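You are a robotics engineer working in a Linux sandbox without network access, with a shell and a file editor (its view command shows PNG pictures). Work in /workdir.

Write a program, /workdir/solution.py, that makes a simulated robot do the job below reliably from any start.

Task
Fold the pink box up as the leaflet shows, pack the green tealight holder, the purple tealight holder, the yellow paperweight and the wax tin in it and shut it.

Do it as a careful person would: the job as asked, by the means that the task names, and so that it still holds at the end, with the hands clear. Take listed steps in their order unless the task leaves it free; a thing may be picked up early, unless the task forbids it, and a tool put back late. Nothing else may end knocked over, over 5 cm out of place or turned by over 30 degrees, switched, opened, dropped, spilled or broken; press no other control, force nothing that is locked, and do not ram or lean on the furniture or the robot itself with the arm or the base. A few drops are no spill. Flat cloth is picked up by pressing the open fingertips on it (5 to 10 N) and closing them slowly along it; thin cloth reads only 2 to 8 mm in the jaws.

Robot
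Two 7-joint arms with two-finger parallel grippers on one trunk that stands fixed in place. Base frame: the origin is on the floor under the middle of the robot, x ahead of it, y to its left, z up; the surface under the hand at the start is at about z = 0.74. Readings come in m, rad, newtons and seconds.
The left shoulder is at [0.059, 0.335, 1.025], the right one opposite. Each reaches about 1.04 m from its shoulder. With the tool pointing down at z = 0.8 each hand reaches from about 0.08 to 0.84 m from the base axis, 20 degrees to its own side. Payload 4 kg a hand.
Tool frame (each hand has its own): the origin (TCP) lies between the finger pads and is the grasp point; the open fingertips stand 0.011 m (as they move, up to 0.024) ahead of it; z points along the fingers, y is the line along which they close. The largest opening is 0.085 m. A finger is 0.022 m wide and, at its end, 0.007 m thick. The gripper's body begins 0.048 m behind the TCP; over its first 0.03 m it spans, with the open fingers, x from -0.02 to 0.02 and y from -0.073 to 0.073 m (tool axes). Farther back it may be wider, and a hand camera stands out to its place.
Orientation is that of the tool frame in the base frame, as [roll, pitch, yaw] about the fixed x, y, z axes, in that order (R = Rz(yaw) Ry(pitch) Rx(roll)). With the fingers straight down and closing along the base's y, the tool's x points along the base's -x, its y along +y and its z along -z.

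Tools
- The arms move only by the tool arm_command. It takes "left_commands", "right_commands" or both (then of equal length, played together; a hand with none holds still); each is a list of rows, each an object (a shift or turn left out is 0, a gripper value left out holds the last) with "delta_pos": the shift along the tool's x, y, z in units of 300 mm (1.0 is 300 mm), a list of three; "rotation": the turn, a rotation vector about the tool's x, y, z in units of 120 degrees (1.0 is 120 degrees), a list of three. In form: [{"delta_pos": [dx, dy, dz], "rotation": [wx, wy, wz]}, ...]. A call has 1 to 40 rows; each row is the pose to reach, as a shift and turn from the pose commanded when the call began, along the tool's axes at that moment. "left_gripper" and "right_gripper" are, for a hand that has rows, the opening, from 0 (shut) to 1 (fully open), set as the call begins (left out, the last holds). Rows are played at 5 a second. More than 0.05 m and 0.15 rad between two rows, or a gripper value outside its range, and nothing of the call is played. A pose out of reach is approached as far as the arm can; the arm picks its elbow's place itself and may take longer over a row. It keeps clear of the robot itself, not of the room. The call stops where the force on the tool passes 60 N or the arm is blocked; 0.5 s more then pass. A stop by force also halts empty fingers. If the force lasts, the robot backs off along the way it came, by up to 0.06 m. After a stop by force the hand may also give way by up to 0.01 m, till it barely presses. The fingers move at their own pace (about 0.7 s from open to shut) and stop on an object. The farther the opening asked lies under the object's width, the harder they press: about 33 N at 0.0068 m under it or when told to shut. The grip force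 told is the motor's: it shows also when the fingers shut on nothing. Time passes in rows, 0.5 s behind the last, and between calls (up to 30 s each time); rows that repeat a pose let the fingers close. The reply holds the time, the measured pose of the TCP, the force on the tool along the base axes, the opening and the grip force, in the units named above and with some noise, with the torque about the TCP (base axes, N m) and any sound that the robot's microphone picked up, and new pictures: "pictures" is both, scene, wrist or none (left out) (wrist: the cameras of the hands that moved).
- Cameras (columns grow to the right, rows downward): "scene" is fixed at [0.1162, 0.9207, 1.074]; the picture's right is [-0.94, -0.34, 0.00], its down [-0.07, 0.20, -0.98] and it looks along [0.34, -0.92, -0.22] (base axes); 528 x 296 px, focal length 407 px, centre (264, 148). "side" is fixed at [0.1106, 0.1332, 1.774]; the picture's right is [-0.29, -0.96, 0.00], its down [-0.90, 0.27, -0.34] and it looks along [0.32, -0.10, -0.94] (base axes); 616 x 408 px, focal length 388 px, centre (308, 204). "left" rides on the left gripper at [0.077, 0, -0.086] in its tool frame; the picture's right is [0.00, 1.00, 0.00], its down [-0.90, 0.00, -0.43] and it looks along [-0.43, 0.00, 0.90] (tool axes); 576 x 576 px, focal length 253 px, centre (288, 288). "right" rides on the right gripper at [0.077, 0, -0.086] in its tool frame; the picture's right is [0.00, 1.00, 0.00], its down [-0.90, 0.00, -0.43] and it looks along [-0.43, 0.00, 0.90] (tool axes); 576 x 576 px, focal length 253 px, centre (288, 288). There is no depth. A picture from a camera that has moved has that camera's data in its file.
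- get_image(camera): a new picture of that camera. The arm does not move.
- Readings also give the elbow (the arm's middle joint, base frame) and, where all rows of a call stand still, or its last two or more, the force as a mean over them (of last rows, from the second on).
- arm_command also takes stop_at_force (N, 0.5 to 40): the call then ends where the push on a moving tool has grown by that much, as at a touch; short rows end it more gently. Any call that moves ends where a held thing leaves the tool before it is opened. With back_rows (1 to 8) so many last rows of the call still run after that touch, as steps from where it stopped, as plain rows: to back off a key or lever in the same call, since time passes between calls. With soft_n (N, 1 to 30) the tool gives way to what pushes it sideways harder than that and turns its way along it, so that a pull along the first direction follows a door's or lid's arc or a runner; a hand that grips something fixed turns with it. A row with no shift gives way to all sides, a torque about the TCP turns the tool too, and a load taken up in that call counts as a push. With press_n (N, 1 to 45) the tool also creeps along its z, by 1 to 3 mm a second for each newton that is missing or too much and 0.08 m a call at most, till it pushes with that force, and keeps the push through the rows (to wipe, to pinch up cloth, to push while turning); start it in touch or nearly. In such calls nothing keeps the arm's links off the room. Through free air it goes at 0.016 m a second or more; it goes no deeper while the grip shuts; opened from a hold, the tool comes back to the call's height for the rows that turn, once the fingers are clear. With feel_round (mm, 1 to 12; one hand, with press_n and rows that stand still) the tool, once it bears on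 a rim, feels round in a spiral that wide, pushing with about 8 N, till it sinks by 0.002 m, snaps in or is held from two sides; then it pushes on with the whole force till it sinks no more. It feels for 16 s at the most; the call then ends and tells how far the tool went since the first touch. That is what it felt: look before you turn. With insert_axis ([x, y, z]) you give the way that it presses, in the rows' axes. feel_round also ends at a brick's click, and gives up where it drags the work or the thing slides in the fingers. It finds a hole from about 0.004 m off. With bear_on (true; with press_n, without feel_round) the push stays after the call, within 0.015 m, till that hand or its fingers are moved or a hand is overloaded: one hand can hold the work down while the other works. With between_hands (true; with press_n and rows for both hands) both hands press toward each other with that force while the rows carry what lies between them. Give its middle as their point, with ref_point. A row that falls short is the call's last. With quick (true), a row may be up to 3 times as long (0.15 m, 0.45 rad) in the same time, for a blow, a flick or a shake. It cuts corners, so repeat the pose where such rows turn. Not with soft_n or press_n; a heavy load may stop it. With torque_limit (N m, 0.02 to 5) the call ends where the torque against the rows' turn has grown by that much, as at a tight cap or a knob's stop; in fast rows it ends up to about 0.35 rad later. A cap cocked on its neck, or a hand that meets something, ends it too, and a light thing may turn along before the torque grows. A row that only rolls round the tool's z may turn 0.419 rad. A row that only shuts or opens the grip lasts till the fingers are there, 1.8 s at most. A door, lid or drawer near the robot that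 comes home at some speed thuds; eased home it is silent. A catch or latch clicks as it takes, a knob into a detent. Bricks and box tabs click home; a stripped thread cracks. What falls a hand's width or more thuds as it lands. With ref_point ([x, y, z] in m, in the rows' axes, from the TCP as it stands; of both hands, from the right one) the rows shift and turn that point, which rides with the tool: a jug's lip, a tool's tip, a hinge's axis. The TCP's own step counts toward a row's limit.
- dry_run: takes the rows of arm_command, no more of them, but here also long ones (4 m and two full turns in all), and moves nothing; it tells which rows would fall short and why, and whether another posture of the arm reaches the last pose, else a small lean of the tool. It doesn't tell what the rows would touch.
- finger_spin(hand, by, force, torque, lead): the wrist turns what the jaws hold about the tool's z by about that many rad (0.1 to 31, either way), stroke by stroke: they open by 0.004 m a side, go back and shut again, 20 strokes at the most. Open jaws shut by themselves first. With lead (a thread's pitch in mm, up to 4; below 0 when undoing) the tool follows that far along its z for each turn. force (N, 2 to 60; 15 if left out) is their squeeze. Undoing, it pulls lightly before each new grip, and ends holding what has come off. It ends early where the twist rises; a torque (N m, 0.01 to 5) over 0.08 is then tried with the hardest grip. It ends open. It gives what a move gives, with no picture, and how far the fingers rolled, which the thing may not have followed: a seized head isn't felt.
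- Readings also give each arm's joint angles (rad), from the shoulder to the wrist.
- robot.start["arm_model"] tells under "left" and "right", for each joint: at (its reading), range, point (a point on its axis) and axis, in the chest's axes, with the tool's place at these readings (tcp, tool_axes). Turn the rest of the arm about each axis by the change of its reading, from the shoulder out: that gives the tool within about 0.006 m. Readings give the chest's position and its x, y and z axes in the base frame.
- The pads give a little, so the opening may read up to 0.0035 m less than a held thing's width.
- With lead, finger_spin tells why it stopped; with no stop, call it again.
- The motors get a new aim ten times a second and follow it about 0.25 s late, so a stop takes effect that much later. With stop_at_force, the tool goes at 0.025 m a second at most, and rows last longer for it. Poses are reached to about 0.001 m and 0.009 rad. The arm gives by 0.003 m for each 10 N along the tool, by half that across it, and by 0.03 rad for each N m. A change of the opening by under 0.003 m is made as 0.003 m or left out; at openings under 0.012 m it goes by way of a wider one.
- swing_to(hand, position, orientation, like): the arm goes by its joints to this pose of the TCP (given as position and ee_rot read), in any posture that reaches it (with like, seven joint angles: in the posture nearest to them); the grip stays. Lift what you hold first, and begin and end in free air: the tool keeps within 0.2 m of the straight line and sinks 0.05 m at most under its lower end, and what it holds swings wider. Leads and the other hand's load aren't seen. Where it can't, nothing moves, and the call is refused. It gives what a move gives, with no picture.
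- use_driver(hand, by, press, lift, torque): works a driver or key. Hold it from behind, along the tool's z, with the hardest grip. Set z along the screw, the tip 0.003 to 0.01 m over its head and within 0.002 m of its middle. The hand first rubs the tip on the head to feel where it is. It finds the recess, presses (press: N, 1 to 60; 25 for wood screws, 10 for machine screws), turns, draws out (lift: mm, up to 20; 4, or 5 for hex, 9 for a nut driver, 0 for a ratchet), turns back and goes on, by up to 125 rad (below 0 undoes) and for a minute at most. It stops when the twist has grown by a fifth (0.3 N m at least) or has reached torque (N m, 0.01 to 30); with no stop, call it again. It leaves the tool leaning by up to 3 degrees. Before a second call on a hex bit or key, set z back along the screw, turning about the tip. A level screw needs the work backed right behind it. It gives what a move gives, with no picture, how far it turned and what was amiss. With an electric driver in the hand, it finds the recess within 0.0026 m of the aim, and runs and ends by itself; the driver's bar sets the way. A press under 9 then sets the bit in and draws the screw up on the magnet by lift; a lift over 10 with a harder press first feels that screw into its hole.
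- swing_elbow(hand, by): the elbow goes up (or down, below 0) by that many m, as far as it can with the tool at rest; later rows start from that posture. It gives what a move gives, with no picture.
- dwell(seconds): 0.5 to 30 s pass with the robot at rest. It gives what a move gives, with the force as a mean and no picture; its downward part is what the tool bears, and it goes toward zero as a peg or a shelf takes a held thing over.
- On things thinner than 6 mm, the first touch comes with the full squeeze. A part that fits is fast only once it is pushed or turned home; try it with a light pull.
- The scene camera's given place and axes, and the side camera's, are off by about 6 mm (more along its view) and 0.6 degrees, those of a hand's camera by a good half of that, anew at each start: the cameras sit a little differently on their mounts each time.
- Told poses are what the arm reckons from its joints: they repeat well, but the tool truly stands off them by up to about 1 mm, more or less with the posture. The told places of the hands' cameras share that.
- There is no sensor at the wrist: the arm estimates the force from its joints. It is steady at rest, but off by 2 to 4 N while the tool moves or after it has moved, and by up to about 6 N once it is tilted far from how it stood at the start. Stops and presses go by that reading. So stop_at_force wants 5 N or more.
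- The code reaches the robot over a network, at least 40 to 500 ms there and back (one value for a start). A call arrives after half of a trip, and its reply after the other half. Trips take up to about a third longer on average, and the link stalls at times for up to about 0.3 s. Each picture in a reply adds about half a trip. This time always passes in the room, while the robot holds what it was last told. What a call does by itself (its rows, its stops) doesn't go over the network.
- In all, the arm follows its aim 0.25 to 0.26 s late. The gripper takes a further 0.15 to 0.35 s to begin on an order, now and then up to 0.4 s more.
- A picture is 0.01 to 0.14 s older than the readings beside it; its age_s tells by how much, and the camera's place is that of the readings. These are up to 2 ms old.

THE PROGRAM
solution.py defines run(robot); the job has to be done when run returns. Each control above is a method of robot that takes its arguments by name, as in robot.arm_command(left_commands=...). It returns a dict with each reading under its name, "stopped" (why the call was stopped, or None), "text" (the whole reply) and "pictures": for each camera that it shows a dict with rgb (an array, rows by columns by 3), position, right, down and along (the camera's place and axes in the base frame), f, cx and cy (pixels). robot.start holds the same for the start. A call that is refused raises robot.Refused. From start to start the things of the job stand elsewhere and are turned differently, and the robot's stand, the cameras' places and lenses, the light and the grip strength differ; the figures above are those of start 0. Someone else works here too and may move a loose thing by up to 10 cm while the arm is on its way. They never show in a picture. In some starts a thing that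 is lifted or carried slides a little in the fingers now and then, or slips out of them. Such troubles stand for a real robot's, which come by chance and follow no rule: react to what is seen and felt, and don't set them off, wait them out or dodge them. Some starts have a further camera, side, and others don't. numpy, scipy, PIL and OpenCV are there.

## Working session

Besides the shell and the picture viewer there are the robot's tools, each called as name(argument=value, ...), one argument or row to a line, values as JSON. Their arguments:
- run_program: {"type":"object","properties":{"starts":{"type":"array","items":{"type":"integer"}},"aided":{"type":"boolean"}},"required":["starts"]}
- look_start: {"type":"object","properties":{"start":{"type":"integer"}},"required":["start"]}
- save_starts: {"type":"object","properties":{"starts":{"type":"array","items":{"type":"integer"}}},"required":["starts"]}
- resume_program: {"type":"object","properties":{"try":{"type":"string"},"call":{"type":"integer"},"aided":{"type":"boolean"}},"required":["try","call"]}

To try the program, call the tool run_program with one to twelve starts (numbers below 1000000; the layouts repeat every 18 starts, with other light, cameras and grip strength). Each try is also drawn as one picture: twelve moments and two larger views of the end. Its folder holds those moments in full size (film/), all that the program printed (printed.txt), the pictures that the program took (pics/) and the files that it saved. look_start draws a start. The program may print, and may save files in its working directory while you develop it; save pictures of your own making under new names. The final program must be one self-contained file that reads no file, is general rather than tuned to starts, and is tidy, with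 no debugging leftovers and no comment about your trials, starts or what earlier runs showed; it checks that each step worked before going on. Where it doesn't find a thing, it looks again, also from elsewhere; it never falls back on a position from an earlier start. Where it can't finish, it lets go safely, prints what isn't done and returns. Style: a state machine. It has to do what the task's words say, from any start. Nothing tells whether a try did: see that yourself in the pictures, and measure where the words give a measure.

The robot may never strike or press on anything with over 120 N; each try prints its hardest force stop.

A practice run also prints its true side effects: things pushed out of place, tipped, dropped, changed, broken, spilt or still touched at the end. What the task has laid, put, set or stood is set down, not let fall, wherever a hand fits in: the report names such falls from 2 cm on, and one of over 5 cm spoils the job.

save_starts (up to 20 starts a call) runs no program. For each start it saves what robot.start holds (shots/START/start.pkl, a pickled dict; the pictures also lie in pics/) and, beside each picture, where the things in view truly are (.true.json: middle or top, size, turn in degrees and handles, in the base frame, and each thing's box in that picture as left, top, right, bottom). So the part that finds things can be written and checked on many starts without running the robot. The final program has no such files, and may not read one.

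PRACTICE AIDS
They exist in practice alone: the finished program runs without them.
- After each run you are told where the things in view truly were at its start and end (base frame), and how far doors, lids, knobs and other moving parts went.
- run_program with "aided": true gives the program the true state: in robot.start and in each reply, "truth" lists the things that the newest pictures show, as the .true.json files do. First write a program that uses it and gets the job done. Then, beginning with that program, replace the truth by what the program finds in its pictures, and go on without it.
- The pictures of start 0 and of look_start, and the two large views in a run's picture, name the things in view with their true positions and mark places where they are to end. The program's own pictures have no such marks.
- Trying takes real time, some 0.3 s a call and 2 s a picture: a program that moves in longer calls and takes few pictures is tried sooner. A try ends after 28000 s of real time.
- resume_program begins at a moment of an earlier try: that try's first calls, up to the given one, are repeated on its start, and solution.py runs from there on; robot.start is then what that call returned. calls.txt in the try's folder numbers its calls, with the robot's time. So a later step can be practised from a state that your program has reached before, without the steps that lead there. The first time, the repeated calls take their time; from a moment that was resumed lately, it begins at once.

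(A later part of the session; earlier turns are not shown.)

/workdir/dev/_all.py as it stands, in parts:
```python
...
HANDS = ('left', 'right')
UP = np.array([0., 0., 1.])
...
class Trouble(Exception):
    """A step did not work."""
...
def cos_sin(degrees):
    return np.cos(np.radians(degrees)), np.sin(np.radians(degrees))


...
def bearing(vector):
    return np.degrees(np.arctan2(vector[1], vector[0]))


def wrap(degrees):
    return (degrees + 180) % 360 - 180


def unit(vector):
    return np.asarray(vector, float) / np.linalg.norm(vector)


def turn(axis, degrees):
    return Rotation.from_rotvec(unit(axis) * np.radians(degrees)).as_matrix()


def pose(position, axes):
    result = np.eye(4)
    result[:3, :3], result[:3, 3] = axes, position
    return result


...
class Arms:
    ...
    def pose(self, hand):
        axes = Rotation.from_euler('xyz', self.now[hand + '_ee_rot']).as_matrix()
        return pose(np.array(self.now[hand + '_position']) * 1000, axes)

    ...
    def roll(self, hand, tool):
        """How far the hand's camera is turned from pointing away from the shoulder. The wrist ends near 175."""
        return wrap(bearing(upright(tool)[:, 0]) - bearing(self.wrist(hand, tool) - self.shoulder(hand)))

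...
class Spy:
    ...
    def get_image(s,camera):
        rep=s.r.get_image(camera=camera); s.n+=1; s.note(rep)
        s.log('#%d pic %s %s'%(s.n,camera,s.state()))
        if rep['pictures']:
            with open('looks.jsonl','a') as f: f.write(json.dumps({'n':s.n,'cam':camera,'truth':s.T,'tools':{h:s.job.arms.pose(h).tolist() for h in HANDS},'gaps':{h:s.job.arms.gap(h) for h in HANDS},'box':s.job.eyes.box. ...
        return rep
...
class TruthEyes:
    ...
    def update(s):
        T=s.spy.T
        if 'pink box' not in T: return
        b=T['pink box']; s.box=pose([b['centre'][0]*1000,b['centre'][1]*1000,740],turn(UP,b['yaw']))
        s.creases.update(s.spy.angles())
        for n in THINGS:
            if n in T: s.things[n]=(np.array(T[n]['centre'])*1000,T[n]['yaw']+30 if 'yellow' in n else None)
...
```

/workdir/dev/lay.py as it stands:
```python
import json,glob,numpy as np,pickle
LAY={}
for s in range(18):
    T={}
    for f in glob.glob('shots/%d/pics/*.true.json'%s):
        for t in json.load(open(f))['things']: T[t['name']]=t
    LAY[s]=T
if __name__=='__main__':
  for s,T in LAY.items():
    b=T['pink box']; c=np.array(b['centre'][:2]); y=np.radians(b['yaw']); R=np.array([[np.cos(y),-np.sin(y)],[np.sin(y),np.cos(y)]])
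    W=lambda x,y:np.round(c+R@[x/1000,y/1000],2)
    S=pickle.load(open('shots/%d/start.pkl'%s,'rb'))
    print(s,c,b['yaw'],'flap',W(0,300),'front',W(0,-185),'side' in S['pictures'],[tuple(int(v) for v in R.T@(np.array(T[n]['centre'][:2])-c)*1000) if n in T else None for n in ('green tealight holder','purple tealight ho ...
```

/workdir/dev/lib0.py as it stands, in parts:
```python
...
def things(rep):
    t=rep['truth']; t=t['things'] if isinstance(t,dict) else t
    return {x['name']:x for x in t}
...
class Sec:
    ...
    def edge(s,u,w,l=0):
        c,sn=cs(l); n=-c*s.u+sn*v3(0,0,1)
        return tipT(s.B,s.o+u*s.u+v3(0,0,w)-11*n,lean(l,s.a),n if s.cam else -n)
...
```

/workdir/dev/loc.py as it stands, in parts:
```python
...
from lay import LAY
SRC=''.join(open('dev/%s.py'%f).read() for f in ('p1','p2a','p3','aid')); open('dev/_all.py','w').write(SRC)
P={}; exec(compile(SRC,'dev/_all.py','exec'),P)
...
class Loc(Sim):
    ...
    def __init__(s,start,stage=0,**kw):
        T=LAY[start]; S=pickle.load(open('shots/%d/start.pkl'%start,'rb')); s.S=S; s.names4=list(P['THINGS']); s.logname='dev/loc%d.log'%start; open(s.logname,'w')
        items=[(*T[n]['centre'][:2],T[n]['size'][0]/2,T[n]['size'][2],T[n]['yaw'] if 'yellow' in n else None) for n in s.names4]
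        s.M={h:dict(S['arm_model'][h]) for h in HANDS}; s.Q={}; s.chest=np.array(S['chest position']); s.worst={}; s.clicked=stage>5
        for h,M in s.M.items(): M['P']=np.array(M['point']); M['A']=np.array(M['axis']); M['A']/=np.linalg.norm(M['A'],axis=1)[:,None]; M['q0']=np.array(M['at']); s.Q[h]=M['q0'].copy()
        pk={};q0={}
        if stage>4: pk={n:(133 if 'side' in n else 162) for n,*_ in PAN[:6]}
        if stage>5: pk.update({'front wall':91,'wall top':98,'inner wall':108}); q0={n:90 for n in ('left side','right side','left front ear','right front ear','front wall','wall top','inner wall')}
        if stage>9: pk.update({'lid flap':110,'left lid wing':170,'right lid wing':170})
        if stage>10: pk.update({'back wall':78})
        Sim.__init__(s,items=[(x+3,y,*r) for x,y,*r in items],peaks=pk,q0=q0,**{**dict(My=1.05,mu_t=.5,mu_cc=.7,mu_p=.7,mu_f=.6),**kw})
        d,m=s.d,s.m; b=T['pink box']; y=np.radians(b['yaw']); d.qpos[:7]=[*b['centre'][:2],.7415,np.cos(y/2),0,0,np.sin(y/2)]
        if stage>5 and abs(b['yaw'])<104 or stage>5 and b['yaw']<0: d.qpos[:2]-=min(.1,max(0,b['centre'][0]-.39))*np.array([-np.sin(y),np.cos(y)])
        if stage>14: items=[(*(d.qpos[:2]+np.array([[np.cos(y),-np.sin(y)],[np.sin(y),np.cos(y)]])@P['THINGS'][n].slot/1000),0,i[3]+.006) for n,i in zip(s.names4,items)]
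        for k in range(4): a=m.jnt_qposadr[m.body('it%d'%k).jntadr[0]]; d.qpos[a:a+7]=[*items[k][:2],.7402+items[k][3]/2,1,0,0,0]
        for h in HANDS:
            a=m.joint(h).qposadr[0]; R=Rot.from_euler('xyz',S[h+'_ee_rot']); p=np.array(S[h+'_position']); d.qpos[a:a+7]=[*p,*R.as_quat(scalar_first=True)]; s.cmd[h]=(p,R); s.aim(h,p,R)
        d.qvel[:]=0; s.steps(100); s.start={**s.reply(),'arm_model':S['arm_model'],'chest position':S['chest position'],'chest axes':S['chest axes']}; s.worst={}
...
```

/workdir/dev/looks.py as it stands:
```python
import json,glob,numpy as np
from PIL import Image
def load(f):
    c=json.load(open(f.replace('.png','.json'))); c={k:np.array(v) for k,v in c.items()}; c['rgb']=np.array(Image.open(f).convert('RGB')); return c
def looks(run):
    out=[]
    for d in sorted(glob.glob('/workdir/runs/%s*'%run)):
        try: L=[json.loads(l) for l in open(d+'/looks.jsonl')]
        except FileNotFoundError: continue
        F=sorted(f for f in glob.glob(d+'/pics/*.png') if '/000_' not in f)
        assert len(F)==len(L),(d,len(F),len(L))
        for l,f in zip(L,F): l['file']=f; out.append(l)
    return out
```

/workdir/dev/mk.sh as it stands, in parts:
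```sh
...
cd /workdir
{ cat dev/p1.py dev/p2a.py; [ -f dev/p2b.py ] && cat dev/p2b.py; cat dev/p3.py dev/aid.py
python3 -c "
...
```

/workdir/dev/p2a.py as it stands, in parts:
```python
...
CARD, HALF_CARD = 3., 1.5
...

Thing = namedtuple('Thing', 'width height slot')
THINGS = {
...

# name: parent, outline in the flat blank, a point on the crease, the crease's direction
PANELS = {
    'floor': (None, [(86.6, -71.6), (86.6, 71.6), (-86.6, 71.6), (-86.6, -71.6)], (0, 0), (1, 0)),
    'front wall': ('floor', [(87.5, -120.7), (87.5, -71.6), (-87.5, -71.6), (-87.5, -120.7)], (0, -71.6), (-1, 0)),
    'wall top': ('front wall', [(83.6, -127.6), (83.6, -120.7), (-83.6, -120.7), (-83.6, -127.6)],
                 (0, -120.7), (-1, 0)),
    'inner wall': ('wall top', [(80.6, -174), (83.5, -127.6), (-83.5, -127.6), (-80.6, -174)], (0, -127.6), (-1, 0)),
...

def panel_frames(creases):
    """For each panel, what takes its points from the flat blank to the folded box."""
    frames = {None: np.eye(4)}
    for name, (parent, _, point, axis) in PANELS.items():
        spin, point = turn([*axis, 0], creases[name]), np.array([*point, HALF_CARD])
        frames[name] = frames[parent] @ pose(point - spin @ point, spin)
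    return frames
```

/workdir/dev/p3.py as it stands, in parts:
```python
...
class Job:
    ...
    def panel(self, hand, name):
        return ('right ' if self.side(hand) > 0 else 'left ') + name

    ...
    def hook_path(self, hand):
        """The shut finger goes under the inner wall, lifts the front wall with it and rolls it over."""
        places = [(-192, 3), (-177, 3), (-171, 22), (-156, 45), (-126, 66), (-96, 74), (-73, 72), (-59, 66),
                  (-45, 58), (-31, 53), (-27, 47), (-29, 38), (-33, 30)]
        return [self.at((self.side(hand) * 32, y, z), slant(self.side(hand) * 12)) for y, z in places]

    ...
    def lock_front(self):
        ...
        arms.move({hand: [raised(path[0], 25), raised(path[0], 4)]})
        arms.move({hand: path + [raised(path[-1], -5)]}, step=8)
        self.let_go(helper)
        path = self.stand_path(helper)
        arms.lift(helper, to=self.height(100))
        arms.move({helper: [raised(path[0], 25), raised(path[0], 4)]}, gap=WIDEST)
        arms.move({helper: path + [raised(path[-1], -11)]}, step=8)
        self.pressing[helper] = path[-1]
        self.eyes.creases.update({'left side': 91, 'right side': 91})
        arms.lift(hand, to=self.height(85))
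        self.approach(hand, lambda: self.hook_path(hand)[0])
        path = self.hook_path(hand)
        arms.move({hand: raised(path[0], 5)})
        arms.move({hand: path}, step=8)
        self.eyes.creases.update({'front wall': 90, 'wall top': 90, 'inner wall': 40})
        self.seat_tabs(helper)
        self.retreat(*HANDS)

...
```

View /workdir/dev/a.png

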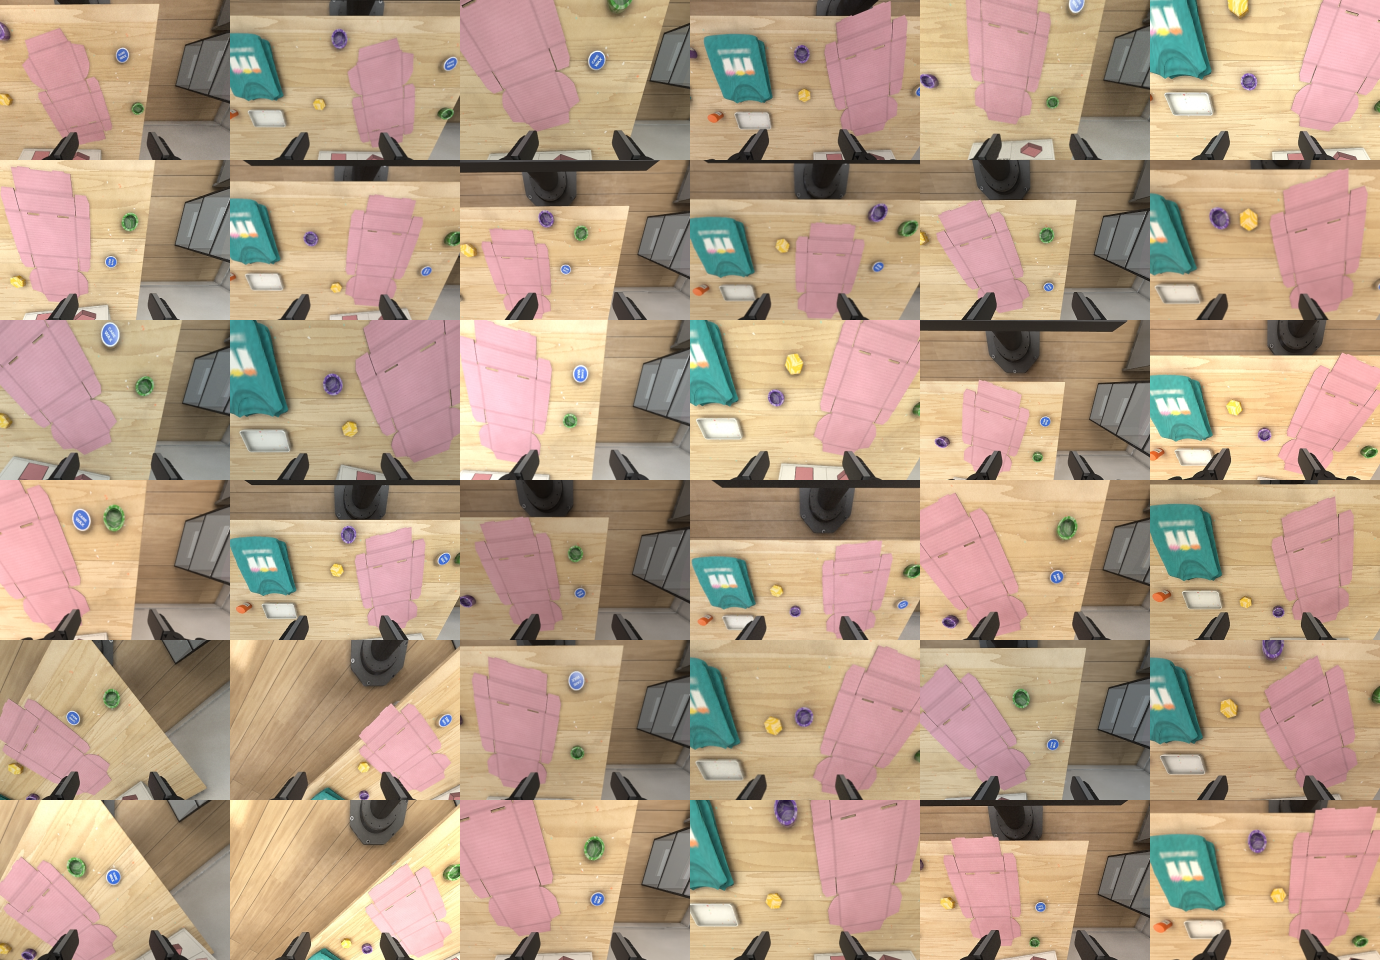

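```bash
cd /workdir && cat > dev/col.py <<'E'
import sys; sys.path.insert(0,'dev')
from looks import *
from lay import LAY
import cv2
np.set_printoptions(precision=2,suppress=True,linewidth=200)
def at(c,P):
    d=np.array(P)-c['position']; z=d@c['along']; u=(c['cx']+c['f']*(d@c['right'])/z).astype(int); v=(c['cy']+c['f']*(d@c['down'])/z).astype(int)
    ok=(u>=0)&(u<576)&(v>=0)&(v<330); return c['rgb'][v[ok],u[ok]].astype(float)
rng=np.random.default_rng(0); D={k:[] for k in ('pink','wood','gre','pur','yel','wax')}
for s in range(18):
    T=LAY[s]; b=T['pink box']; y=np.radians(b['yaw']); R=np.array([[np.cos(y),-np.sin(y),0],[np.sin(y),np.cos(y),0],[0,0,1]])
    for h in ('left','right'):
        c=load('shots/%d/pics/000_%s.png'%(s,h)); c['rgb']=cv2.GaussianBlur(c['rgb'],(0,0),.7)
        D['pink'].append(at(c,b['centre']+rng.uniform([-.07,-.05,0],[.07,.24,0],(300,3))@R.T)); D['wood'].append(at(c,b['centre']+(rng.uniform([.15,-.1,0],[.2,.24,0],(300,3))*rng.choice([-1,1],(300,1))**np.array([1,0,0]))@R.T))
        for n in ('green tealight holder','purple tealight holder','yellow paperweight','wax tin'):
            a=rng.uniform(0,7,200); r=np.sqrt(rng.uniform(0,1,200))*(.014 if 'wax' in n else .019); D[n[:3]].append(at(c,np.array(T[n]['centre'])+np.stack([r*np.cos(a),r*np.sin(a),0*a+.009],1)))
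import matplotlib; matplotlib.use('Agg')
E
sed -i '$d' dev/col.py; cat >> dev/col.py <<'E'
im=np.full((700,1300,3),255,np.uint8)
for k,col in dict(wood=(150,110,60),pink=(255,120,170),gre=(0,160,0),pur=(120,0,160),yel=(230,190,0),wax=(0,80,255)).items():
    A=np.vstack(D[k])[::3]; S=A.sum(1)+60; p=(A[:,0]+A[:,2]-2*A[:,1])/S; w=(A[:,0]-A[:,2])/S
    for x,y in zip(w,p): cv2.circle(im,(int(650+x*1300),int(350-y*1100)),1,col,-1)
    M=np.array([np.median(d,0) for d in D[k] if len(d)>20]); print(k,M[M.sum(1).argmin()],M[M.sum(1).argmax()])
for x in np.arange(-.4,.41,.1): cv2.line(im,(int(650+x*1300),0),(int(650+x*1300),700),(200,200,200)); cv2.putText(im,'%.1f'%x,(int(650+x*1300),690),0,.4,(0,0,0)); cv2.line(im,(0,int(350-x*1100)),(1300,int(350-x*1100)),(200,200,200)); cv2.putText(im,'%.1f'%x,(0,int(350-x*1100)),0,.4,(0,0,0))
Image.fromarray(im).save('dev/a.png')
for i,(p,w) in enumerate(zip(D['pink'],D['wood'])):
    if len(p)>20 and len(w)>20 and (np.median(p,0).max()>245 or i in (12,28)): print(i//2,np.median(p,0),np.median(w,0),np.median(D['yel'][i],0) if len(D['yel'][i]) else '')
E
python3 dev/col.py
```

```text
wood [173. 147. 111.] [253. 238. 174.]
pink [174. 127. 131.] [254. 218. 218.]
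gre [51.  78.5 45. ] [125.5 177.5 104. ]
pur [57.  41.  67.5] [124. 103. 146.]
yel [223.  185.5  97. ] [253.  248.  135.5]
wax [ 91. 109. 162.] [182. 201. 237.]
2 [250. 188. 194.] [247. 218. 167.] [254. 234. 119.]
6 [204. 159. 171.] [203.5 187.  148. ] [230. 202.  99.]
7 [254. 201. 212.] [254.  229.5 179.5] 
8 [247. 175. 176.] [251. 210. 154.] [253.  248.  135.5]
9 [249.5 181.  184. ] [239.5 201.  154. ] 
14 [201. 153. 166.] [201. 182. 144.] 
15 [254. 218. 218.] [253. 238. 174.] 
```

View /workdir/dev/a.png

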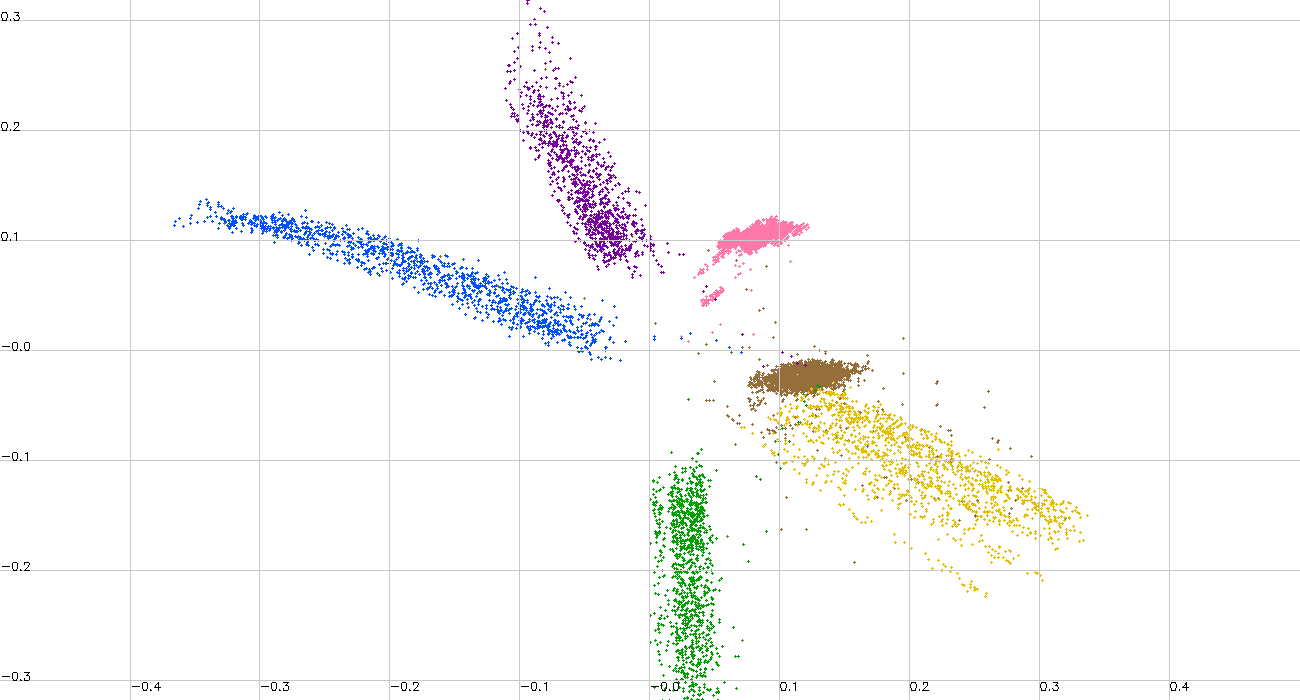

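```bash
cd /workdir && python3 - <<'E'
s=open('dev/p2a.py').read()
old=s[s.index("Thing = namedtuple"):s.index("# name: parent")]
new='''TABLE = 740.

# width between the fingers, height, place in the box, then the coloured part: radius, foot and corners
Thing = namedtuple('Thing', 'width height slot radius foot corners')
THINGS = {
    'green tealight holder': Thing(52, 22, (33, 28), 26, 0, 36),
    'purple tealight holder': Thing(52, 22, (33, -26), 26, 0, 36),
    'yellow paperweight': Thing(48, 18, (-35, -23), 27.7, 0, 6),
    'wax tin': Thing(46, 18, (-35, 31), 19, 18, 36),
}

'''
s=s.replace(old,new)
s=s[:s.index("def panel_frames")]+'''def panel_frames(box, creases):
    """For each panel, what takes its points from the flat blank to the folded box."""
    frames = {None: box}
    for name, (parent, _, point, axis) in PANELS.items():
        spin, point = turn([*axis, 0], creases[name]), np.array([*point, HALF_CARD])
        frames[name] = frames[parent] @ pose(point - spin @ point, spin)
    return np.array([frames[name] for name in PANELS])


def hangs_on(name, panel):
    return name is not None and (name == panel or hangs_on(PANELS[name][0], panel))


def borders(outline):
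    """The start, the end and the outward normal of each edge."""
    corners = np.array([(*corner, 0.) for corner in outline])
    return [(a, b, unit(np.cross(b - a, UP))) for a, b in zip(corners, np.roll(corners, -1, axis=0))]


def covers(outline, point):
    return all((point - a) @ normal < 0 for a, _, normal in borders(outline))


def slab(outline):
    """The planes round a panel, as normal, offset and whether it is pink there: faces and creases are, cuts not."""
    return np.array([(*UP, CARD, 1), (*-UP, 0, 1)] + [
        (*normal, a @ normal, any(covers(panel[1], (a + b) / 2 + normal / 3) for panel in PANELS.values()))
        for a, b, normal in borders(outline)])


OUTLINES = [outline for _, outline, _, _ in PANELS.values()]
SLABS = [slab(outline) for outline in OUTLINES]
# Points on the panels, each as the panel's number and the place in the blank; on the rims also the rim's direction
RIMS = np.array([(i, *(a + unit(b - a) * way + z * UP), *unit(b - a))
                 for i, outline in enumerate(OUTLINES) for a, b, _ in borders(outline)
                 for way in np.arange(4, np.linalg.norm(b - a) - 3, 5) for z in (0, CARD)])
FACES = np.array([(i, x, y, CARD) for x in range(-128, 129, 16) for y in range(-168, 290, 16)
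                  for i, outline in enumerate(OUTLINES) if covers(outline, (x, y, 0))])


def placed(frames, points, ahead=0.):
    """Where points of the blank are in the room, or the points so far ahead of them along their rims."""
    frames = frames[points[:, 0].astype(int)]
    flat = points[:, 1:4] + ahead * points[:, -3:]
    return np.einsum('nij,nj->ni', frames[:, :3, :3], flat) + frames[:, :3, 3]
'''
open('dev/p2a.py','w').write(s)
E
cat > dev/p2b.py <<'E'


# ---------------------------------------------------------------- seeing

def disc(size):
    return cv2.getStructuringElement(cv2.MORPH_ELLIPSE, (size, size))


def sample(image, pixels, outside=0):
    return map_coordinates(image, [pixels[..., 1], pixels[..., 0]], order=1, cval=outside, output=np.float32)


class View:
    """A picture from a hand's camera, with its colours sorted."""

    def __init__(self, hand, picture, mount):
        self.hand, self.focal = hand, picture['f']
        self.centre = np.array([picture['cx'], picture['cy']]) - .5
        self.told = pose(np.array(picture['position']) * 1000,
                         np.column_stack([picture[axis] for axis in ('right', 'down', 'along')]))
        self.correct(mount)
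        red, green, blue = cv2.split(cv2.GaussianBlur(np.float32(picture['rgb']), (0, 0), .7))
        total = red + green + blue + 60
        self.pink, warm = (red + blue - 2 * green) / total, (red - blue) / total
        self.card = np.uint8((self.pink > np.where(red > 250, .015, .05)) & (warm > .015) & (red > 65))
        self.bare = np.uint8((self.pink > -.1) & (self.pink < .015) & (warm > .05) & (red > 90))
        self.hidden = cv2.dilate(cv2.morphologyEx(1 - (self.card | self.bare), cv2.MORPH_OPEN, disc(11)), disc(7))
        yellow = warm - 2 * self.pink
        wood = np.percentile(yellow[self.bare > 0], 75) if self.bare.any() else .2
        self.colours = dict(zip(THINGS, (
            (self.pink < -.075) & (warm < .085) & (warm > -.04),
            (self.pink > .06) & (warm < .015) & (self.pink + warm > .03) & (blue > 48),
            (yellow > wood + .085) & (warm > .09) & (self.pink < -.045),
            (warm < -.1) & (self.pink > 0) & (self.pink + warm < 0))))

    def correct(self, mount):
        self.camera = self.told @ pose(mount[:3], Rotation.from_rotvec(mount[3:], degrees=True).as_matrix())

    def project(self, points):
        local = (points - self.camera[:3, 3]) @ self.camera[:3, :3]
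        return self.centre + self.focal * local[..., :2] / np.maximum(local[..., 2:], 1e-3)

    def rays(self, pixels):
        return np.column_stack([(pixels - self.centre) / self.focal, np.ones(len(pixels))]) @ self.camera[:3, :3].T

    def ground(self, pixel, z):
        ray = self.rays(pixel[None])[0]
        return self.camera[:3, 3] + ray * (z - self.camera[2, 3]) / min(ray[2], -1e-3)

    def expected(self, frames, pixels):
        """Whether these pixels would be pink with the panels in these frames."""
        rays, depth, pink = self.rays(pixels), np.full(len(pixels), np.inf), np.zeros(len(pixels))
        for frame, planes in zip(frames, SLABS):
            normals = planes[:, :3] @ frame[:3, :3].T
            slopes = rays @ normals.T + 1e-12
            ways = (planes[:, 3] - normals @ (self.camera[:3, 3] - frame[:3, 3])) / slopes
            entries = np.where(slopes < 0, ways, 0)
            entry = entries.max(axis=1)
            hit = (entry > 0) & (entry < depth) & (entry < np.where(slopes > 0, ways, np.inf).min(axis=1))
            depth[hit], pink[hit] = entry[hit], planes[entries[hit].argmax(axis=1), 4]
        return pink

    def edges(self, frames, window, rims=RIMS):
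        """Looks so many pixels round the rims for the end of the pink.

        Returns the rims found, their pixels, the normals there and the number of rims missed."""
        pixels = self.project(placed(frames, rims))
        normals = (self.project(placed(frames, rims, 1)) - pixels)[:, ::-1] * (1, -1)
        normals /= np.linalg.norm(normals, axis=1, keepdims=True) + 1e-9
        shown = sample(self.hidden, pixels, 1) == 0
        rims, pixels, normals = rims[shown], pixels[shown], normals[shown]
        step = sum(np.sign(-way) * self.expected(frames, pixels + way * normals) for way in (-2.5, -.4, .4, 2.5))
        shown = abs(step) == 2
        rims, pixels, normals = rims[shown], pixels[shown], normals[shown] * step[shown, None] / 2
        ways = np.arange(-window - 1.5, window + 1.6, .5)
        lines = pixels[:, None] + ways[:, None] * normals[:, None]
        pink = sample(self.pink, lines, np.nan)
        drops = np.nan_to_num(pink[:, :-4] - pink[:, 4:]) * (sample(self.card, lines[:, :-4]) > .3)
        peaks = (drops[:, 1:-1] >= drops[:, :-2]) & (drops[:, 1:-1] > drops[:, 2:]) & (drops[:, 1:-1] > .025)
        peaks &= sample(self.hidden, lines[:, 3:-3], 1) == 0
        best = np.argmax(peaks * drops[:, 1:-1] / (1 + (ways[3:-3] / window) ** 2), axis=1)
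        before, top, after = (drops[np.arange(len(best)), best + k] for k in range(3))
        way = ways[best + 3] + (after - before) / (8 * top - 4 * before - 4 * after + 1e-9)
        found = peaks.any(axis=1)
        return rims[found], (pixels + way[:, None] * normals)[found], normals[found], np.sum(~found)

    def spots(self, name):
        """Each patch of a thing's colour and size, as its misfit, its place and the direction of a corner."""
        thing, directions = THINGS[name], np.array(cos_sin(np.arange(0, 360, 15)))
        mask = cv2.morphologyEx(np.uint8(self.colours[name]), cv2.MORPH_OPEN, disc(2))
        mask = cv2.morphologyEx(mask, cv2.MORPH_CLOSE, disc(7))
        for contour in cv2.findContours(mask, cv2.RETR_EXTERNAL, cv2.CHAIN_APPROX_SIMPLE)[0]:
            middle, size = cv2.minEnclosingCircle(contour)
            start = self.ground(np.array(middle), TABLE + thing.height)
            scale = (start - self.camera[:3, 3]) @ self.camera[:3, 2] / self.focal
            if not .6 < size * scale / thing.radius < 1.8 or size < 6:
                continue

            def misfit(values):
                rim = values[:2] + thing.radius * np.transpose(
                    cos_sin(values[2] + np.linspace(0, 360, thing.corners, endpoint=False)))
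                points = np.array([(*corner, TABLE + z) for corner in rim for z in (thing.foot, thing.height)])
                return scale * ((self.project(points) @ directions).max(0) - (contour[:, 0] @ directions).max(0))

            fit = min((least_squares(misfit, [*start[:2], corner], loss='soft_l1')
                       for corner in ((0, 20, 40) if thing.corners == 6 else (0,))), key=lambda fit: fit.cost)
            yield np.mean(abs(fit.fun)), np.array([*fit.x[:2], TABLE]), fit.x[2]


class Eyes:
    """Keeps a model of the box and the things, fitted to the pictures."""

    def __init__(self, arms):
        self.arms = arms
        self.box = pose([450, 0, TABLE], np.eye(3))
        self.creases = dict.fromkeys(PANELS, 0.)
        self.loose = set()
        self.mounts = dict.fromkeys(HANDS, np.zeros(6))
        self.things = {}
        self.overviews = []

    def look(self, hand):
        return View(hand, self.arms.robot.get_image(camera=hand)['pictures'][hand], self.mounts[hand])

    def frames(self):
        return panel_frames(self.box, self.creases)

    def settle(self, creases):
        """Takes these creases to be held at these angles from now on."""
        self.creases.update(creases)
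        self.loose -= set(creases)

    def support(self, views, window=1.5, rims=RIMS):
        """How many of the rims that the views should show are there, and how many are not."""
        edges = [view.edges(self.frames(), window, rims) for view in views]
        return sum(len(found) for found, *_ in edges), sum(missed for *_, missed in edges)

    def fit(self, views, windows, calibrate=False):
        """Moves the model onto the edges in the views: the box, its loose creases and perhaps the cameras' mounts."""
        names = sorted(self.loose)
        start = np.array([*self.box[:2, 3], bearing(self.box[:, 0]), *(self.creases[name] for name in names)]
                         + [0] * 12 * calibrate)
        spread = np.array([8, 8, 3] + [3] * len(names) + ([3] * 3 + [.3] * 3) * 2 * calibrate)

        def adopt(values):
            self.box = pose([*values[:2], TABLE], turn(UP, values[2]))
            self.creases.update(zip(names, values[3:]))
            if calibrate:
                self.mounts = dict(zip(HANDS, values[-12:].reshape(2, 6)))
                for view in views:
                    view.correct(self.mounts[view.hand])
            return self.frames()

        def misfit(values, edges):
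            frames = adopt(values)
            return np.concatenate([np.sum((view.project(placed(frames, rims)) - pixels) * normals, axis=1)
                                   for view, (rims, pixels, normals, _) in zip(views, edges)]
                                  + [(values - start) / spread])

        values = start
        for window in windows:
            edges = [view.edges(adopt(values), window) for view in views]
            values = least_squares(misfit, values, args=(edges,), loss='cauchy', f_scale=window / 3,
                                   x_scale=spread, ftol=1e-3).x
        adopt(values)

    def match(self, views, least=.7):
        """Fits the box, from near and from afar. Tells whether the views bear the better result out."""
        results, before = [], (self.box, dict(self.creases))
        for windows in ((6, 3, 2), (24, 16, 8, 4, 2)):
            self.box, self.creases = before[0], dict(before[1])
            self.fit(views, windows)
            results.append((*self.support(views), self.box, self.creases))
        found, missed, *after = max(results, key=lambda result: result[0] - result[1])
        good = found >= max(20, least * (found + missed))
        self.box, self.creases = after if good else before
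        return good

    def track(self, hand):
        view = self.look(hand)
        if not self.match([view]):
            raise Trouble('the box is not seen where it was')
        return view

    def search(self, views):
        """Tries all places and turns on the table for the one at which the box covers most pink and least wood."""
        cell, rim = 6, 52
        points = placed(panel_frames(np.eye(4), self.creases), FACES)
        levels = np.round(points[:, 2] / 12).astype(int)
        x, y = np.mgrid[-60:1110:cell, -660:660:cell]
        maps = {level: sum(sample(view.card - 2. * view.bare, view.project(np.dstack([x, y, 0 * x + TABLE + 12 * level])))
                           for view in views) for level in set(levels)}
        best = -np.inf
        for yaw in range(0, 360, 4):
            cells = np.round(points @ turn(UP, yaw).T / cell).astype(int)
            score = sum(maps[level][rim + i:i - rim, rim + j:j - rim] for (i, j, _), level in zip(cells, levels))
            if score.max() > best:
                best, index = score.max(), tuple(np.add(np.unravel_index(score.argmax(), score.shape), rim))
                self.box = pose([x[index], y[index], TABLE], turn(UP, yaw))

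    def measure(self, views, name, most=130):
        """The angle of a crease: the one at which the views show most of the rims that hang on it."""
        rims = RIMS[np.array([hangs_on(panel, name) for panel in PANELS])[RIMS[:, 0].astype(int)]]
        _, _, point, axis = PANELS[name]
        lever = np.max(abs((rims[:, 1:3] - point) @ (axis[1], -axis[0])))
        before, scores = self.creases[name], {}
        for angle in np.arange(0, most, np.degrees(4.5 / lever)):
            self.creases[name] = angle
            scores[angle] = np.subtract(*self.support(views, 4, rims))
        best = max(scores, key=scores.get)
        self.creases[name] = best if scores[best] > 4 else before
        if scores[best] <= 4:
            raise Trouble('the %s is not seen' % name)
        self.loose.add(name)
        self.fit(views, (5, 3, 2))
        return self.creases[name]

    def find(self, views, name, most=2.5):
        """Notes where a thing lies. Tells whether a view shows it."""
        spots = [spot for view in views for spot in view.spots(name) if spot[0] < most]
        if spots:
            _, place, corner = min(spots, key=lambda spot: spot[0])
            self.things[name] = place, corner + 30 if THINGS[name].corners == 6 else None
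        return bool(spots)
E
cat > dev/v1.py <<'E'
import sys,time; sys.path.insert(0,'dev')
from looks import *
from lay import LAY
exec(''.join(open('dev/%s.py'%f).read() for f in ('p1','p2a','p2b')))
np.set_printoptions(precision=1,suppress=True,linewidth=200)
def overlay(view,rgb,E,w=2,sc=1):
    im=cv2.resize(rgb,None,fx=sc,fy=sc,interpolation=cv2.INTER_CUBIC); F=E.frames()
    rims,px,n,m=view.edges(F,w)
    for p in view.project(placed(F,RIMS)): 
        if abs(p).max()<2000: cv2.circle(im,tuple(np.int32((p+.5)*sc)),0,(0,0,255),-1)
    for p in px: cv2.circle(im,tuple(np.int32((p+.5)*sc)),1,(0,200,0),-1)
    return im
if __name__=='__main__':
  for s in range(18):
    t=time.time(); E=Eyes(None); C={h:load('shots/%d/pics/000_%s.png'%(s,h)) for h in HANDS}; V=[View(h,C[h],np.zeros(6)) for h in HANDS]
    b=LAY[s]['pink box']; err=lambda:np.r_[E.box[:2,3]-np.array(b['centre'][:2])*1000,wrap(bearing(E.box[:,0])-b['yaw'])]
    E.search(V); e0=err(); t1=time.time()-t; E.fit(V,(16,10,6,3,2),True); out=''
    for n in THINGS:
        sp=sorted([(x[0],x[1][:2]-np.array(LAY[s][n]['centre'][:2])*1000,(x[2]-LAY[s][n]['yaw']+30)%60-30) for v in V for x in v.spots(n) if x[0]<5],key=lambda x:x[0])
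        out+=' %s:'%n[0]+''.join('(%.1f %.0f,%.0f%s)'%(x[0],*x[1],' a%.0f'%x[2] if n[0]=='y' else '') for x in sp[:3])
    print(s,e0,err(),[int(x) for x in E.support(V)],'%.1f %.1fs'%(t1,time.time()-t),out)
E
python3 dev/v1.py
```

```text
0 [ 5. -2.  0.] [ 2.2 -1.   0.5] [684, 0] 0.9 2.4s  g:(2.2 5,6)(2.7 5,2) p:(1.0 3,-1) y:(1.2 5,0 a-2)(4.9 7,2 a-16) w:(0.3 2,-2)(0.3 3,-1)
1 [-5. -1. -0.] [-2.9 -1.2 -0. ] [543, 1] 0.4 1.0s  g: p:(0.7 -2,1) y:(1.1 -2,2 a-2) w:(0.6 -1,-0)
2 [4. 0. 1.] [ 2.3 -1.1 -0.1] [486, 1] 0.7 2.0s  g:(1.4 5,2) p:(0.9 4,1)(3.9 4,-4) y: w:
3 [ 3. -4. -1.] [ 1.8 -2.1 -0.2] [614, 1] 0.8 2.7s  g:(0.3 2,-2) p:(1.7 3,-1) y:(1.4 5,0 a-3)(1.4 3,-1 a-3) w:(0.4 3,-0)(0.6 3,-1)
4 [ 6. -1.  0.] [ 2.7  0.9 -0.3] [662, 6] 0.8 2.5s  g:(0.7 3,-0)(4.6 5,3) p:(1.6 4,-1)(2.9 5,2) y:(1.0 5,1 a0)(1.6 6,-1 a-5) w:(0.4 4,2)(0.4 4,1)
5 [ 3. -2. -1.] [-0.3 -1.4  0.6] [588, 1] 0.9 2.2s  g:(0.5 1,-1) p:(2.2 1,-1) y:(0.6 1,-0 a0) w:(0.5 0,-1)
6 [ 3. -1.  1.] [-0.4  0.8 -0.3] [478, 1] 0.8 1.8s  g:(0.6 2,1) p:(0.3 -0,1) y:(1.0 1,2 a4) w:(0.4 1,1)
7 [-1.  0. -1.] [-2.5 -0.4 -0.1] [495, 3] 0.9 2.1s  g:(0.6 -1,0) p:(1.2 -0,-0) y:(0.7 -1,1 a0) w:(0.3 -2,-0)
8 [0. 3. 0.] [-1.4  0.8 -0.5] [577, 2] 0.9 2.2s  g:(3.6 7,2) p:(3.1 6,3) y:(0.7 0,2 a2)(4.3 189,553 a27) w:(0.6 1,2)
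9 [-3.  2.  1.] [-2.2  0.4  0.5] [506, 0] 0.6 2.0s  g:(1.1 -2,0) p:(0.5 -1,2) y:(0.7 1,3 a1) w:(0.3 -2,0)(0.7 -2,2)
10 [ 3.  0. -0.] [0.7 1.8 0.4] [649, 2] 0.8 2.2s  g:(0.6 1,2) p:(3.1 7,2) y:(1.2 3,3 a-1) w:(0.2 2,3)(0.4 2,4)
11 [-1.  2. -1.] [-3.8  1.4 -0.2] [542, 2] 0.4 1.4s  g:(1.6 -3,2) p:(3.7 6,6)(4.4 5,-3) y:(0.9 -1,4 a-1) w:(0.6 -2,3)
12 [-1. -2. -1.] [-2.9 -2.  -0.2] [506, 3] 0.8 2.0s  g:(0.4 -0,-1) p:(4.0 5,2)(4.5 6,-8) y:(1.2 1,1 a5)(1.5 -0,-2 a-6) w:(0.5 -1,-2)(0.5 -1,0)
13 [ 0. -5.  0.] [-0.4 -6.   0.1] [540, 3] 0.7 1.8s  g:(1.8 4,-5) p:(0.5 2,-5) y:(1.0 3,-6 a5) w:(1.3 0,-7)
14 [2. 1. 0.] [ 0.7  0.1 -0.2] [588, 2] 0.8 2.0s  g:(0.6 3,-1) p: y:(1.0 2,1 a-0) w:(0.9 3,1)
15 [-2. -3. -1.] [ 0.7 -0.8 -0.1] [491, 1] 0.8 2.3s  g:(1.4 4,-1) p:(4.4 7,-7)(4.6 11,1) y:(1.1 0,-1 a3)(4.6 3,-1 a-2) w:(0.7 5,1)
16 [-1.  6. -2.] [-0.2  1.8 -0.2] [403, 0] 0.6 1.4s  g:(1.0 2,2) p:(3.8 -0,3) y:(0.9 0,2 a2) w:(0.7 2,2)
17 [-5.  5.  0.] [-5.3  3.9 -0.3] [543, 3] 0.6 2.4s  g:(4.6 7,6) p:(1.6 -3,5) y:(1.4 -2,6 a-4)(2.0 -2,4 a-4)(3.9 204,377 a-10) w:(0.4 -3,5)
```

```bash
cd /workdir && cat > dev/v2.py <<'E'
from v1 import *
rng=np.random.default_rng(0)
E=Eyes(None); V=[View('right' if 'right' in f else 'left',load(f),np.zeros(6)) for f in sorted(glob.glob('runs/020_start7/pics/*.png')) if '/000_' not in f]
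E.search(V[:4]); E.fit(V,(16,10,6,3,2),True); print(len(V),E.box[:2,3],bearing(E.box[:,0]),E.mounts,E.support(V)); M=E.mounts
FRONT={'left side':89.5,'right side':89.5,'left front ear':90,'right front ear':90,'front wall':90,'wall top':83,'inner wall':96}
ims=[]; T={}
for run in ('031','036','037','038','040','043'):
  for l in looks(run):
    T.update(l['truth']); b=l['truth'].get('pink box')
    if not b or (l['n']<3 and run!='031'): continue
    A={n[9:].replace('lid ',''):t['now'] for n,t in T.items() if 'now' in t}; E=Eyes(None); E.mounts=M; E.creases.update(A)
    locked=A.get('front wall',0)>80
    if locked: E.creases.update(FRONT)
    E.loose={n for n,a in A.items() if a>5 and not(locked and n in FRONT)}
    for n in E.loose: E.creases[n]+=rng.uniform(-3,3)
    c=np.array(b['centre'][:2])*1000; E.box=pose([*(c+rng.uniform(-6,6,2)),740],turn(UP,b['yaw']+rng.uniform(-2,2)))
    C=load(l['file']); v=View(l['cam'],C,M[l['cam']]); t=time.time(); ok=E.match([v]); t=time.time()-t
    e=turn(UP,-b['yaw'])[:2,:2]@(E.box[:2,3]-c); sup=E.support([v])
    print(run,l['n'],l['cam'][0],'OK' if ok else 'NO',e,'%.1f'%bearing(E.box[:,0]),int(sup[0]),int(sup[1]),'%.1fs'%t,' '.join('%s%+.0f'%(''.join(w[0] for w in n.split()),E.creases[n]-A[n]) for n in sorted(E.loose) if abs(E.creases[n]-A[n])>2.9))
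    if not ok or sup[1]>.12*sup[0]: ims.append(overlay(v,C['rgb'],E)[:450])
ims=ims[:6]; ims+=[ims[0]*0]*(-len(ims)%3); Image.fromarray(np.vstack([np.hstack(ims[k:k+3]) for k in range(0,len(ims),3)])).save('dev/a.png')
E
python3 dev/v2.py | awk '{printf "%s%s", $0, (NR%2?" | ":"\n")}' | tr -s ' '
```

```text
7 [427.6 34.3] -102.30238328541064 {'left': array([-2.3, 2.7, -0.1, 0. , 0.4, -0.7]), 'right': array([ 0.6, 1.1, 4.6, 0.1, -0.4, -0.8])} (1535, np.int64(178)) | 031 1 l OK [0.3 3.6] -102.2 238 2 0.5s 
031 2 r OK [ 5.5 -2.6] -102.4 256 0 0.4s | 031 6 r OK [1.4 0.3] -102.5 144 1 0.4s 
031 11 l OK [-0. 3.9] -102.3 143 1 0.4s | 031 22 l OK [0.2 2.8] -102.9 93 4 0.3s 
031 27 l OK [-1. -1.] -102.9 178 3 0.4s | 031 32 r OK [ 1.8 -0.8] -103.0 140 1 0.2s 
031 43 r OK [ 0.7 -1. ] -102.4 94 0 0.4s | 031 48 l OK [-1.3 -0.4] -102.4 174 5 0.4s rs-4
031 53 r OK [ 0.7 -2.4] -102.7 109 1 0.5s rs+3 | 031 59 r OK [ 0.5 -1.4] -102.5 184 6 0.5s 
031 61 r OK [ 4.7 -4.2] -102.3 75 9 0.6s | 031 67 r OK [ 3. -2.6] -102.5 130 15 0.7s ls+4
031 72 r OK [1.2 0.1] -102.4 151 2 0.6s | 031 77 l OK [-2.7 2.5] -102.4 94 1 0.5s 
031 83 l OK [-2.8 2.1] -102.4 129 0 0.6s | 031 85 l OK [1. 3.4] -101.9 102 4 0.5s 
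031 91 l OK [-0.1 1.2] -102.5 191 2 0.7s lfe+4 rfe-3 | 031 96 l OK [-1.6 -0.1] -102.3 174 1 0.9s lfe+7 rfe+5
031 101 r OK [-2.7 -1.3] -102.3 59 1 0.4s | 031 111 r OK [-1.9 -0.5] -102.4 61 4 0.5s 
036 4 l OK [-1.4 -0.1] -102.3 176 3 0.6s lfe+5 rfe+5 | 036 9 r OK [-2.3 -2. ] -102.4 60 1 0.4s 
036 19 r OK [-2.7 -0.4] -102.2 65 3 0.4s lbe-3 | 036 29 r OK [-2.2 2.5] -102.0 60 0 0.5s 
036 55 l OK [-2.1 0.3] -101.9 161 7 0.4s | 036 60 l OK [-2.1 0.6] -102.0 135 4 0.5s 
036 64 r OK [ 4.9 -0.1] -102.0 151 15 0.6s | 036 69 l OK [2.9 1.5] -101.6 139 0 0.4s 
036 80 l OK [3.1 0.9] -101.8 124 2 0.7s | 036 85 l OK [ 2. -0.4] -102.1 240 2 0.6s 
036 91 r OK [ 6.2 -1.2] -102.3 131 5 0.5s | 036 102 r OK [ 6.9 -1.6] -101.9 113 5 0.5s 
036 107 l OK [ 1.7 -1.2] -102.3 234 24 0.5s | 036 114 r OK [6.2 0.6] -102.0 85 0 0.6s 
036 125 r OK [6.6 1.6] -103.4 105 3 0.4s | 037 4 l OK [ 2.2 -1.5] -102.1 195 23 0.5s 
037 10 r OK [6.3 1. ] -102.0 83 1 0.3s lbe+3 | 037 21 r OK [5.6 0.5] -102.7 82 1 0.5s 
037 26 r OK [2.5 1.6] -103.0 207 28 0.7s f+6 lw-4 rw+3 | 037 31 l OK [4.4 2.7] -102.6 123 5 0.5s 
037 40 l OK [3.1 1.2] -102.6 207 5 0.7s | 037 45 l OK [1.1 6.2] -102.5 38 2 0.5s 
037 53 l OK [1.6 0. ] -102.6 109 1 0.5s | 037 59 l OK [1.5 0. ] -102.6 145 3 0.8s 
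038 4 r OK [2.3 1.1] -103.0 206 22 0.6s f+6 lw-4 | 038 9 l OK [4.6 2.8] -102.6 125 3 0.5s 
038 18 l OK [3.6 1.2] -102.6 209 7 0.5s | 040 8 l OK [1.2 6. ] -102.5 37 5 0.4s bw-3
040 16 l OK [-1.3 -0.3] -102.5 148 5 0.6s | 040 22 l OK [-0.9 -0.2] -102.5 189 3 0.5s 
040 26 r OK [ 4.9 -1.9] -103.1 27 0 0.4s | 040 34 r OK [ 0.5 -0.1] -102.5 112 0 0.6s 
040 40 r OK [0.6 0. ] -102.5 113 1 0.7s | 040 44 r OK [ 1.9 -3.3] -102.7 52 2 0.6s 
040 52 r OK [0.1 0.7] -102.5 114 3 0.7s | 040 58 r OK [-0.1 0.6] -102.5 115 1 0.7s rbe-3
040 62 l OK [-2.8 3.7] -102.6 54 9 0.5s bw+3 | 040 70 l OK [-1.3 0.6] -102.7 150 3 0.6s 
040 76 l OK [-1.4 0.6] -102.7 185 3 0.6s | 043 4 r OK [ 0.6 -1. ] -102.6 148 16 0.6s lw-6
043 11 l OK [ 3.5 -2.2] -102.6 217 12 0.8s | 043 30 l OK [1.1 2.7] -102.2 73 0 0.5s 
043 31 r OK [ 3.6 -1.4] -102.1 130 0 0.7s | 043 32 l OK [1.1 2.8] -102.2 72 1 0.8s 
```

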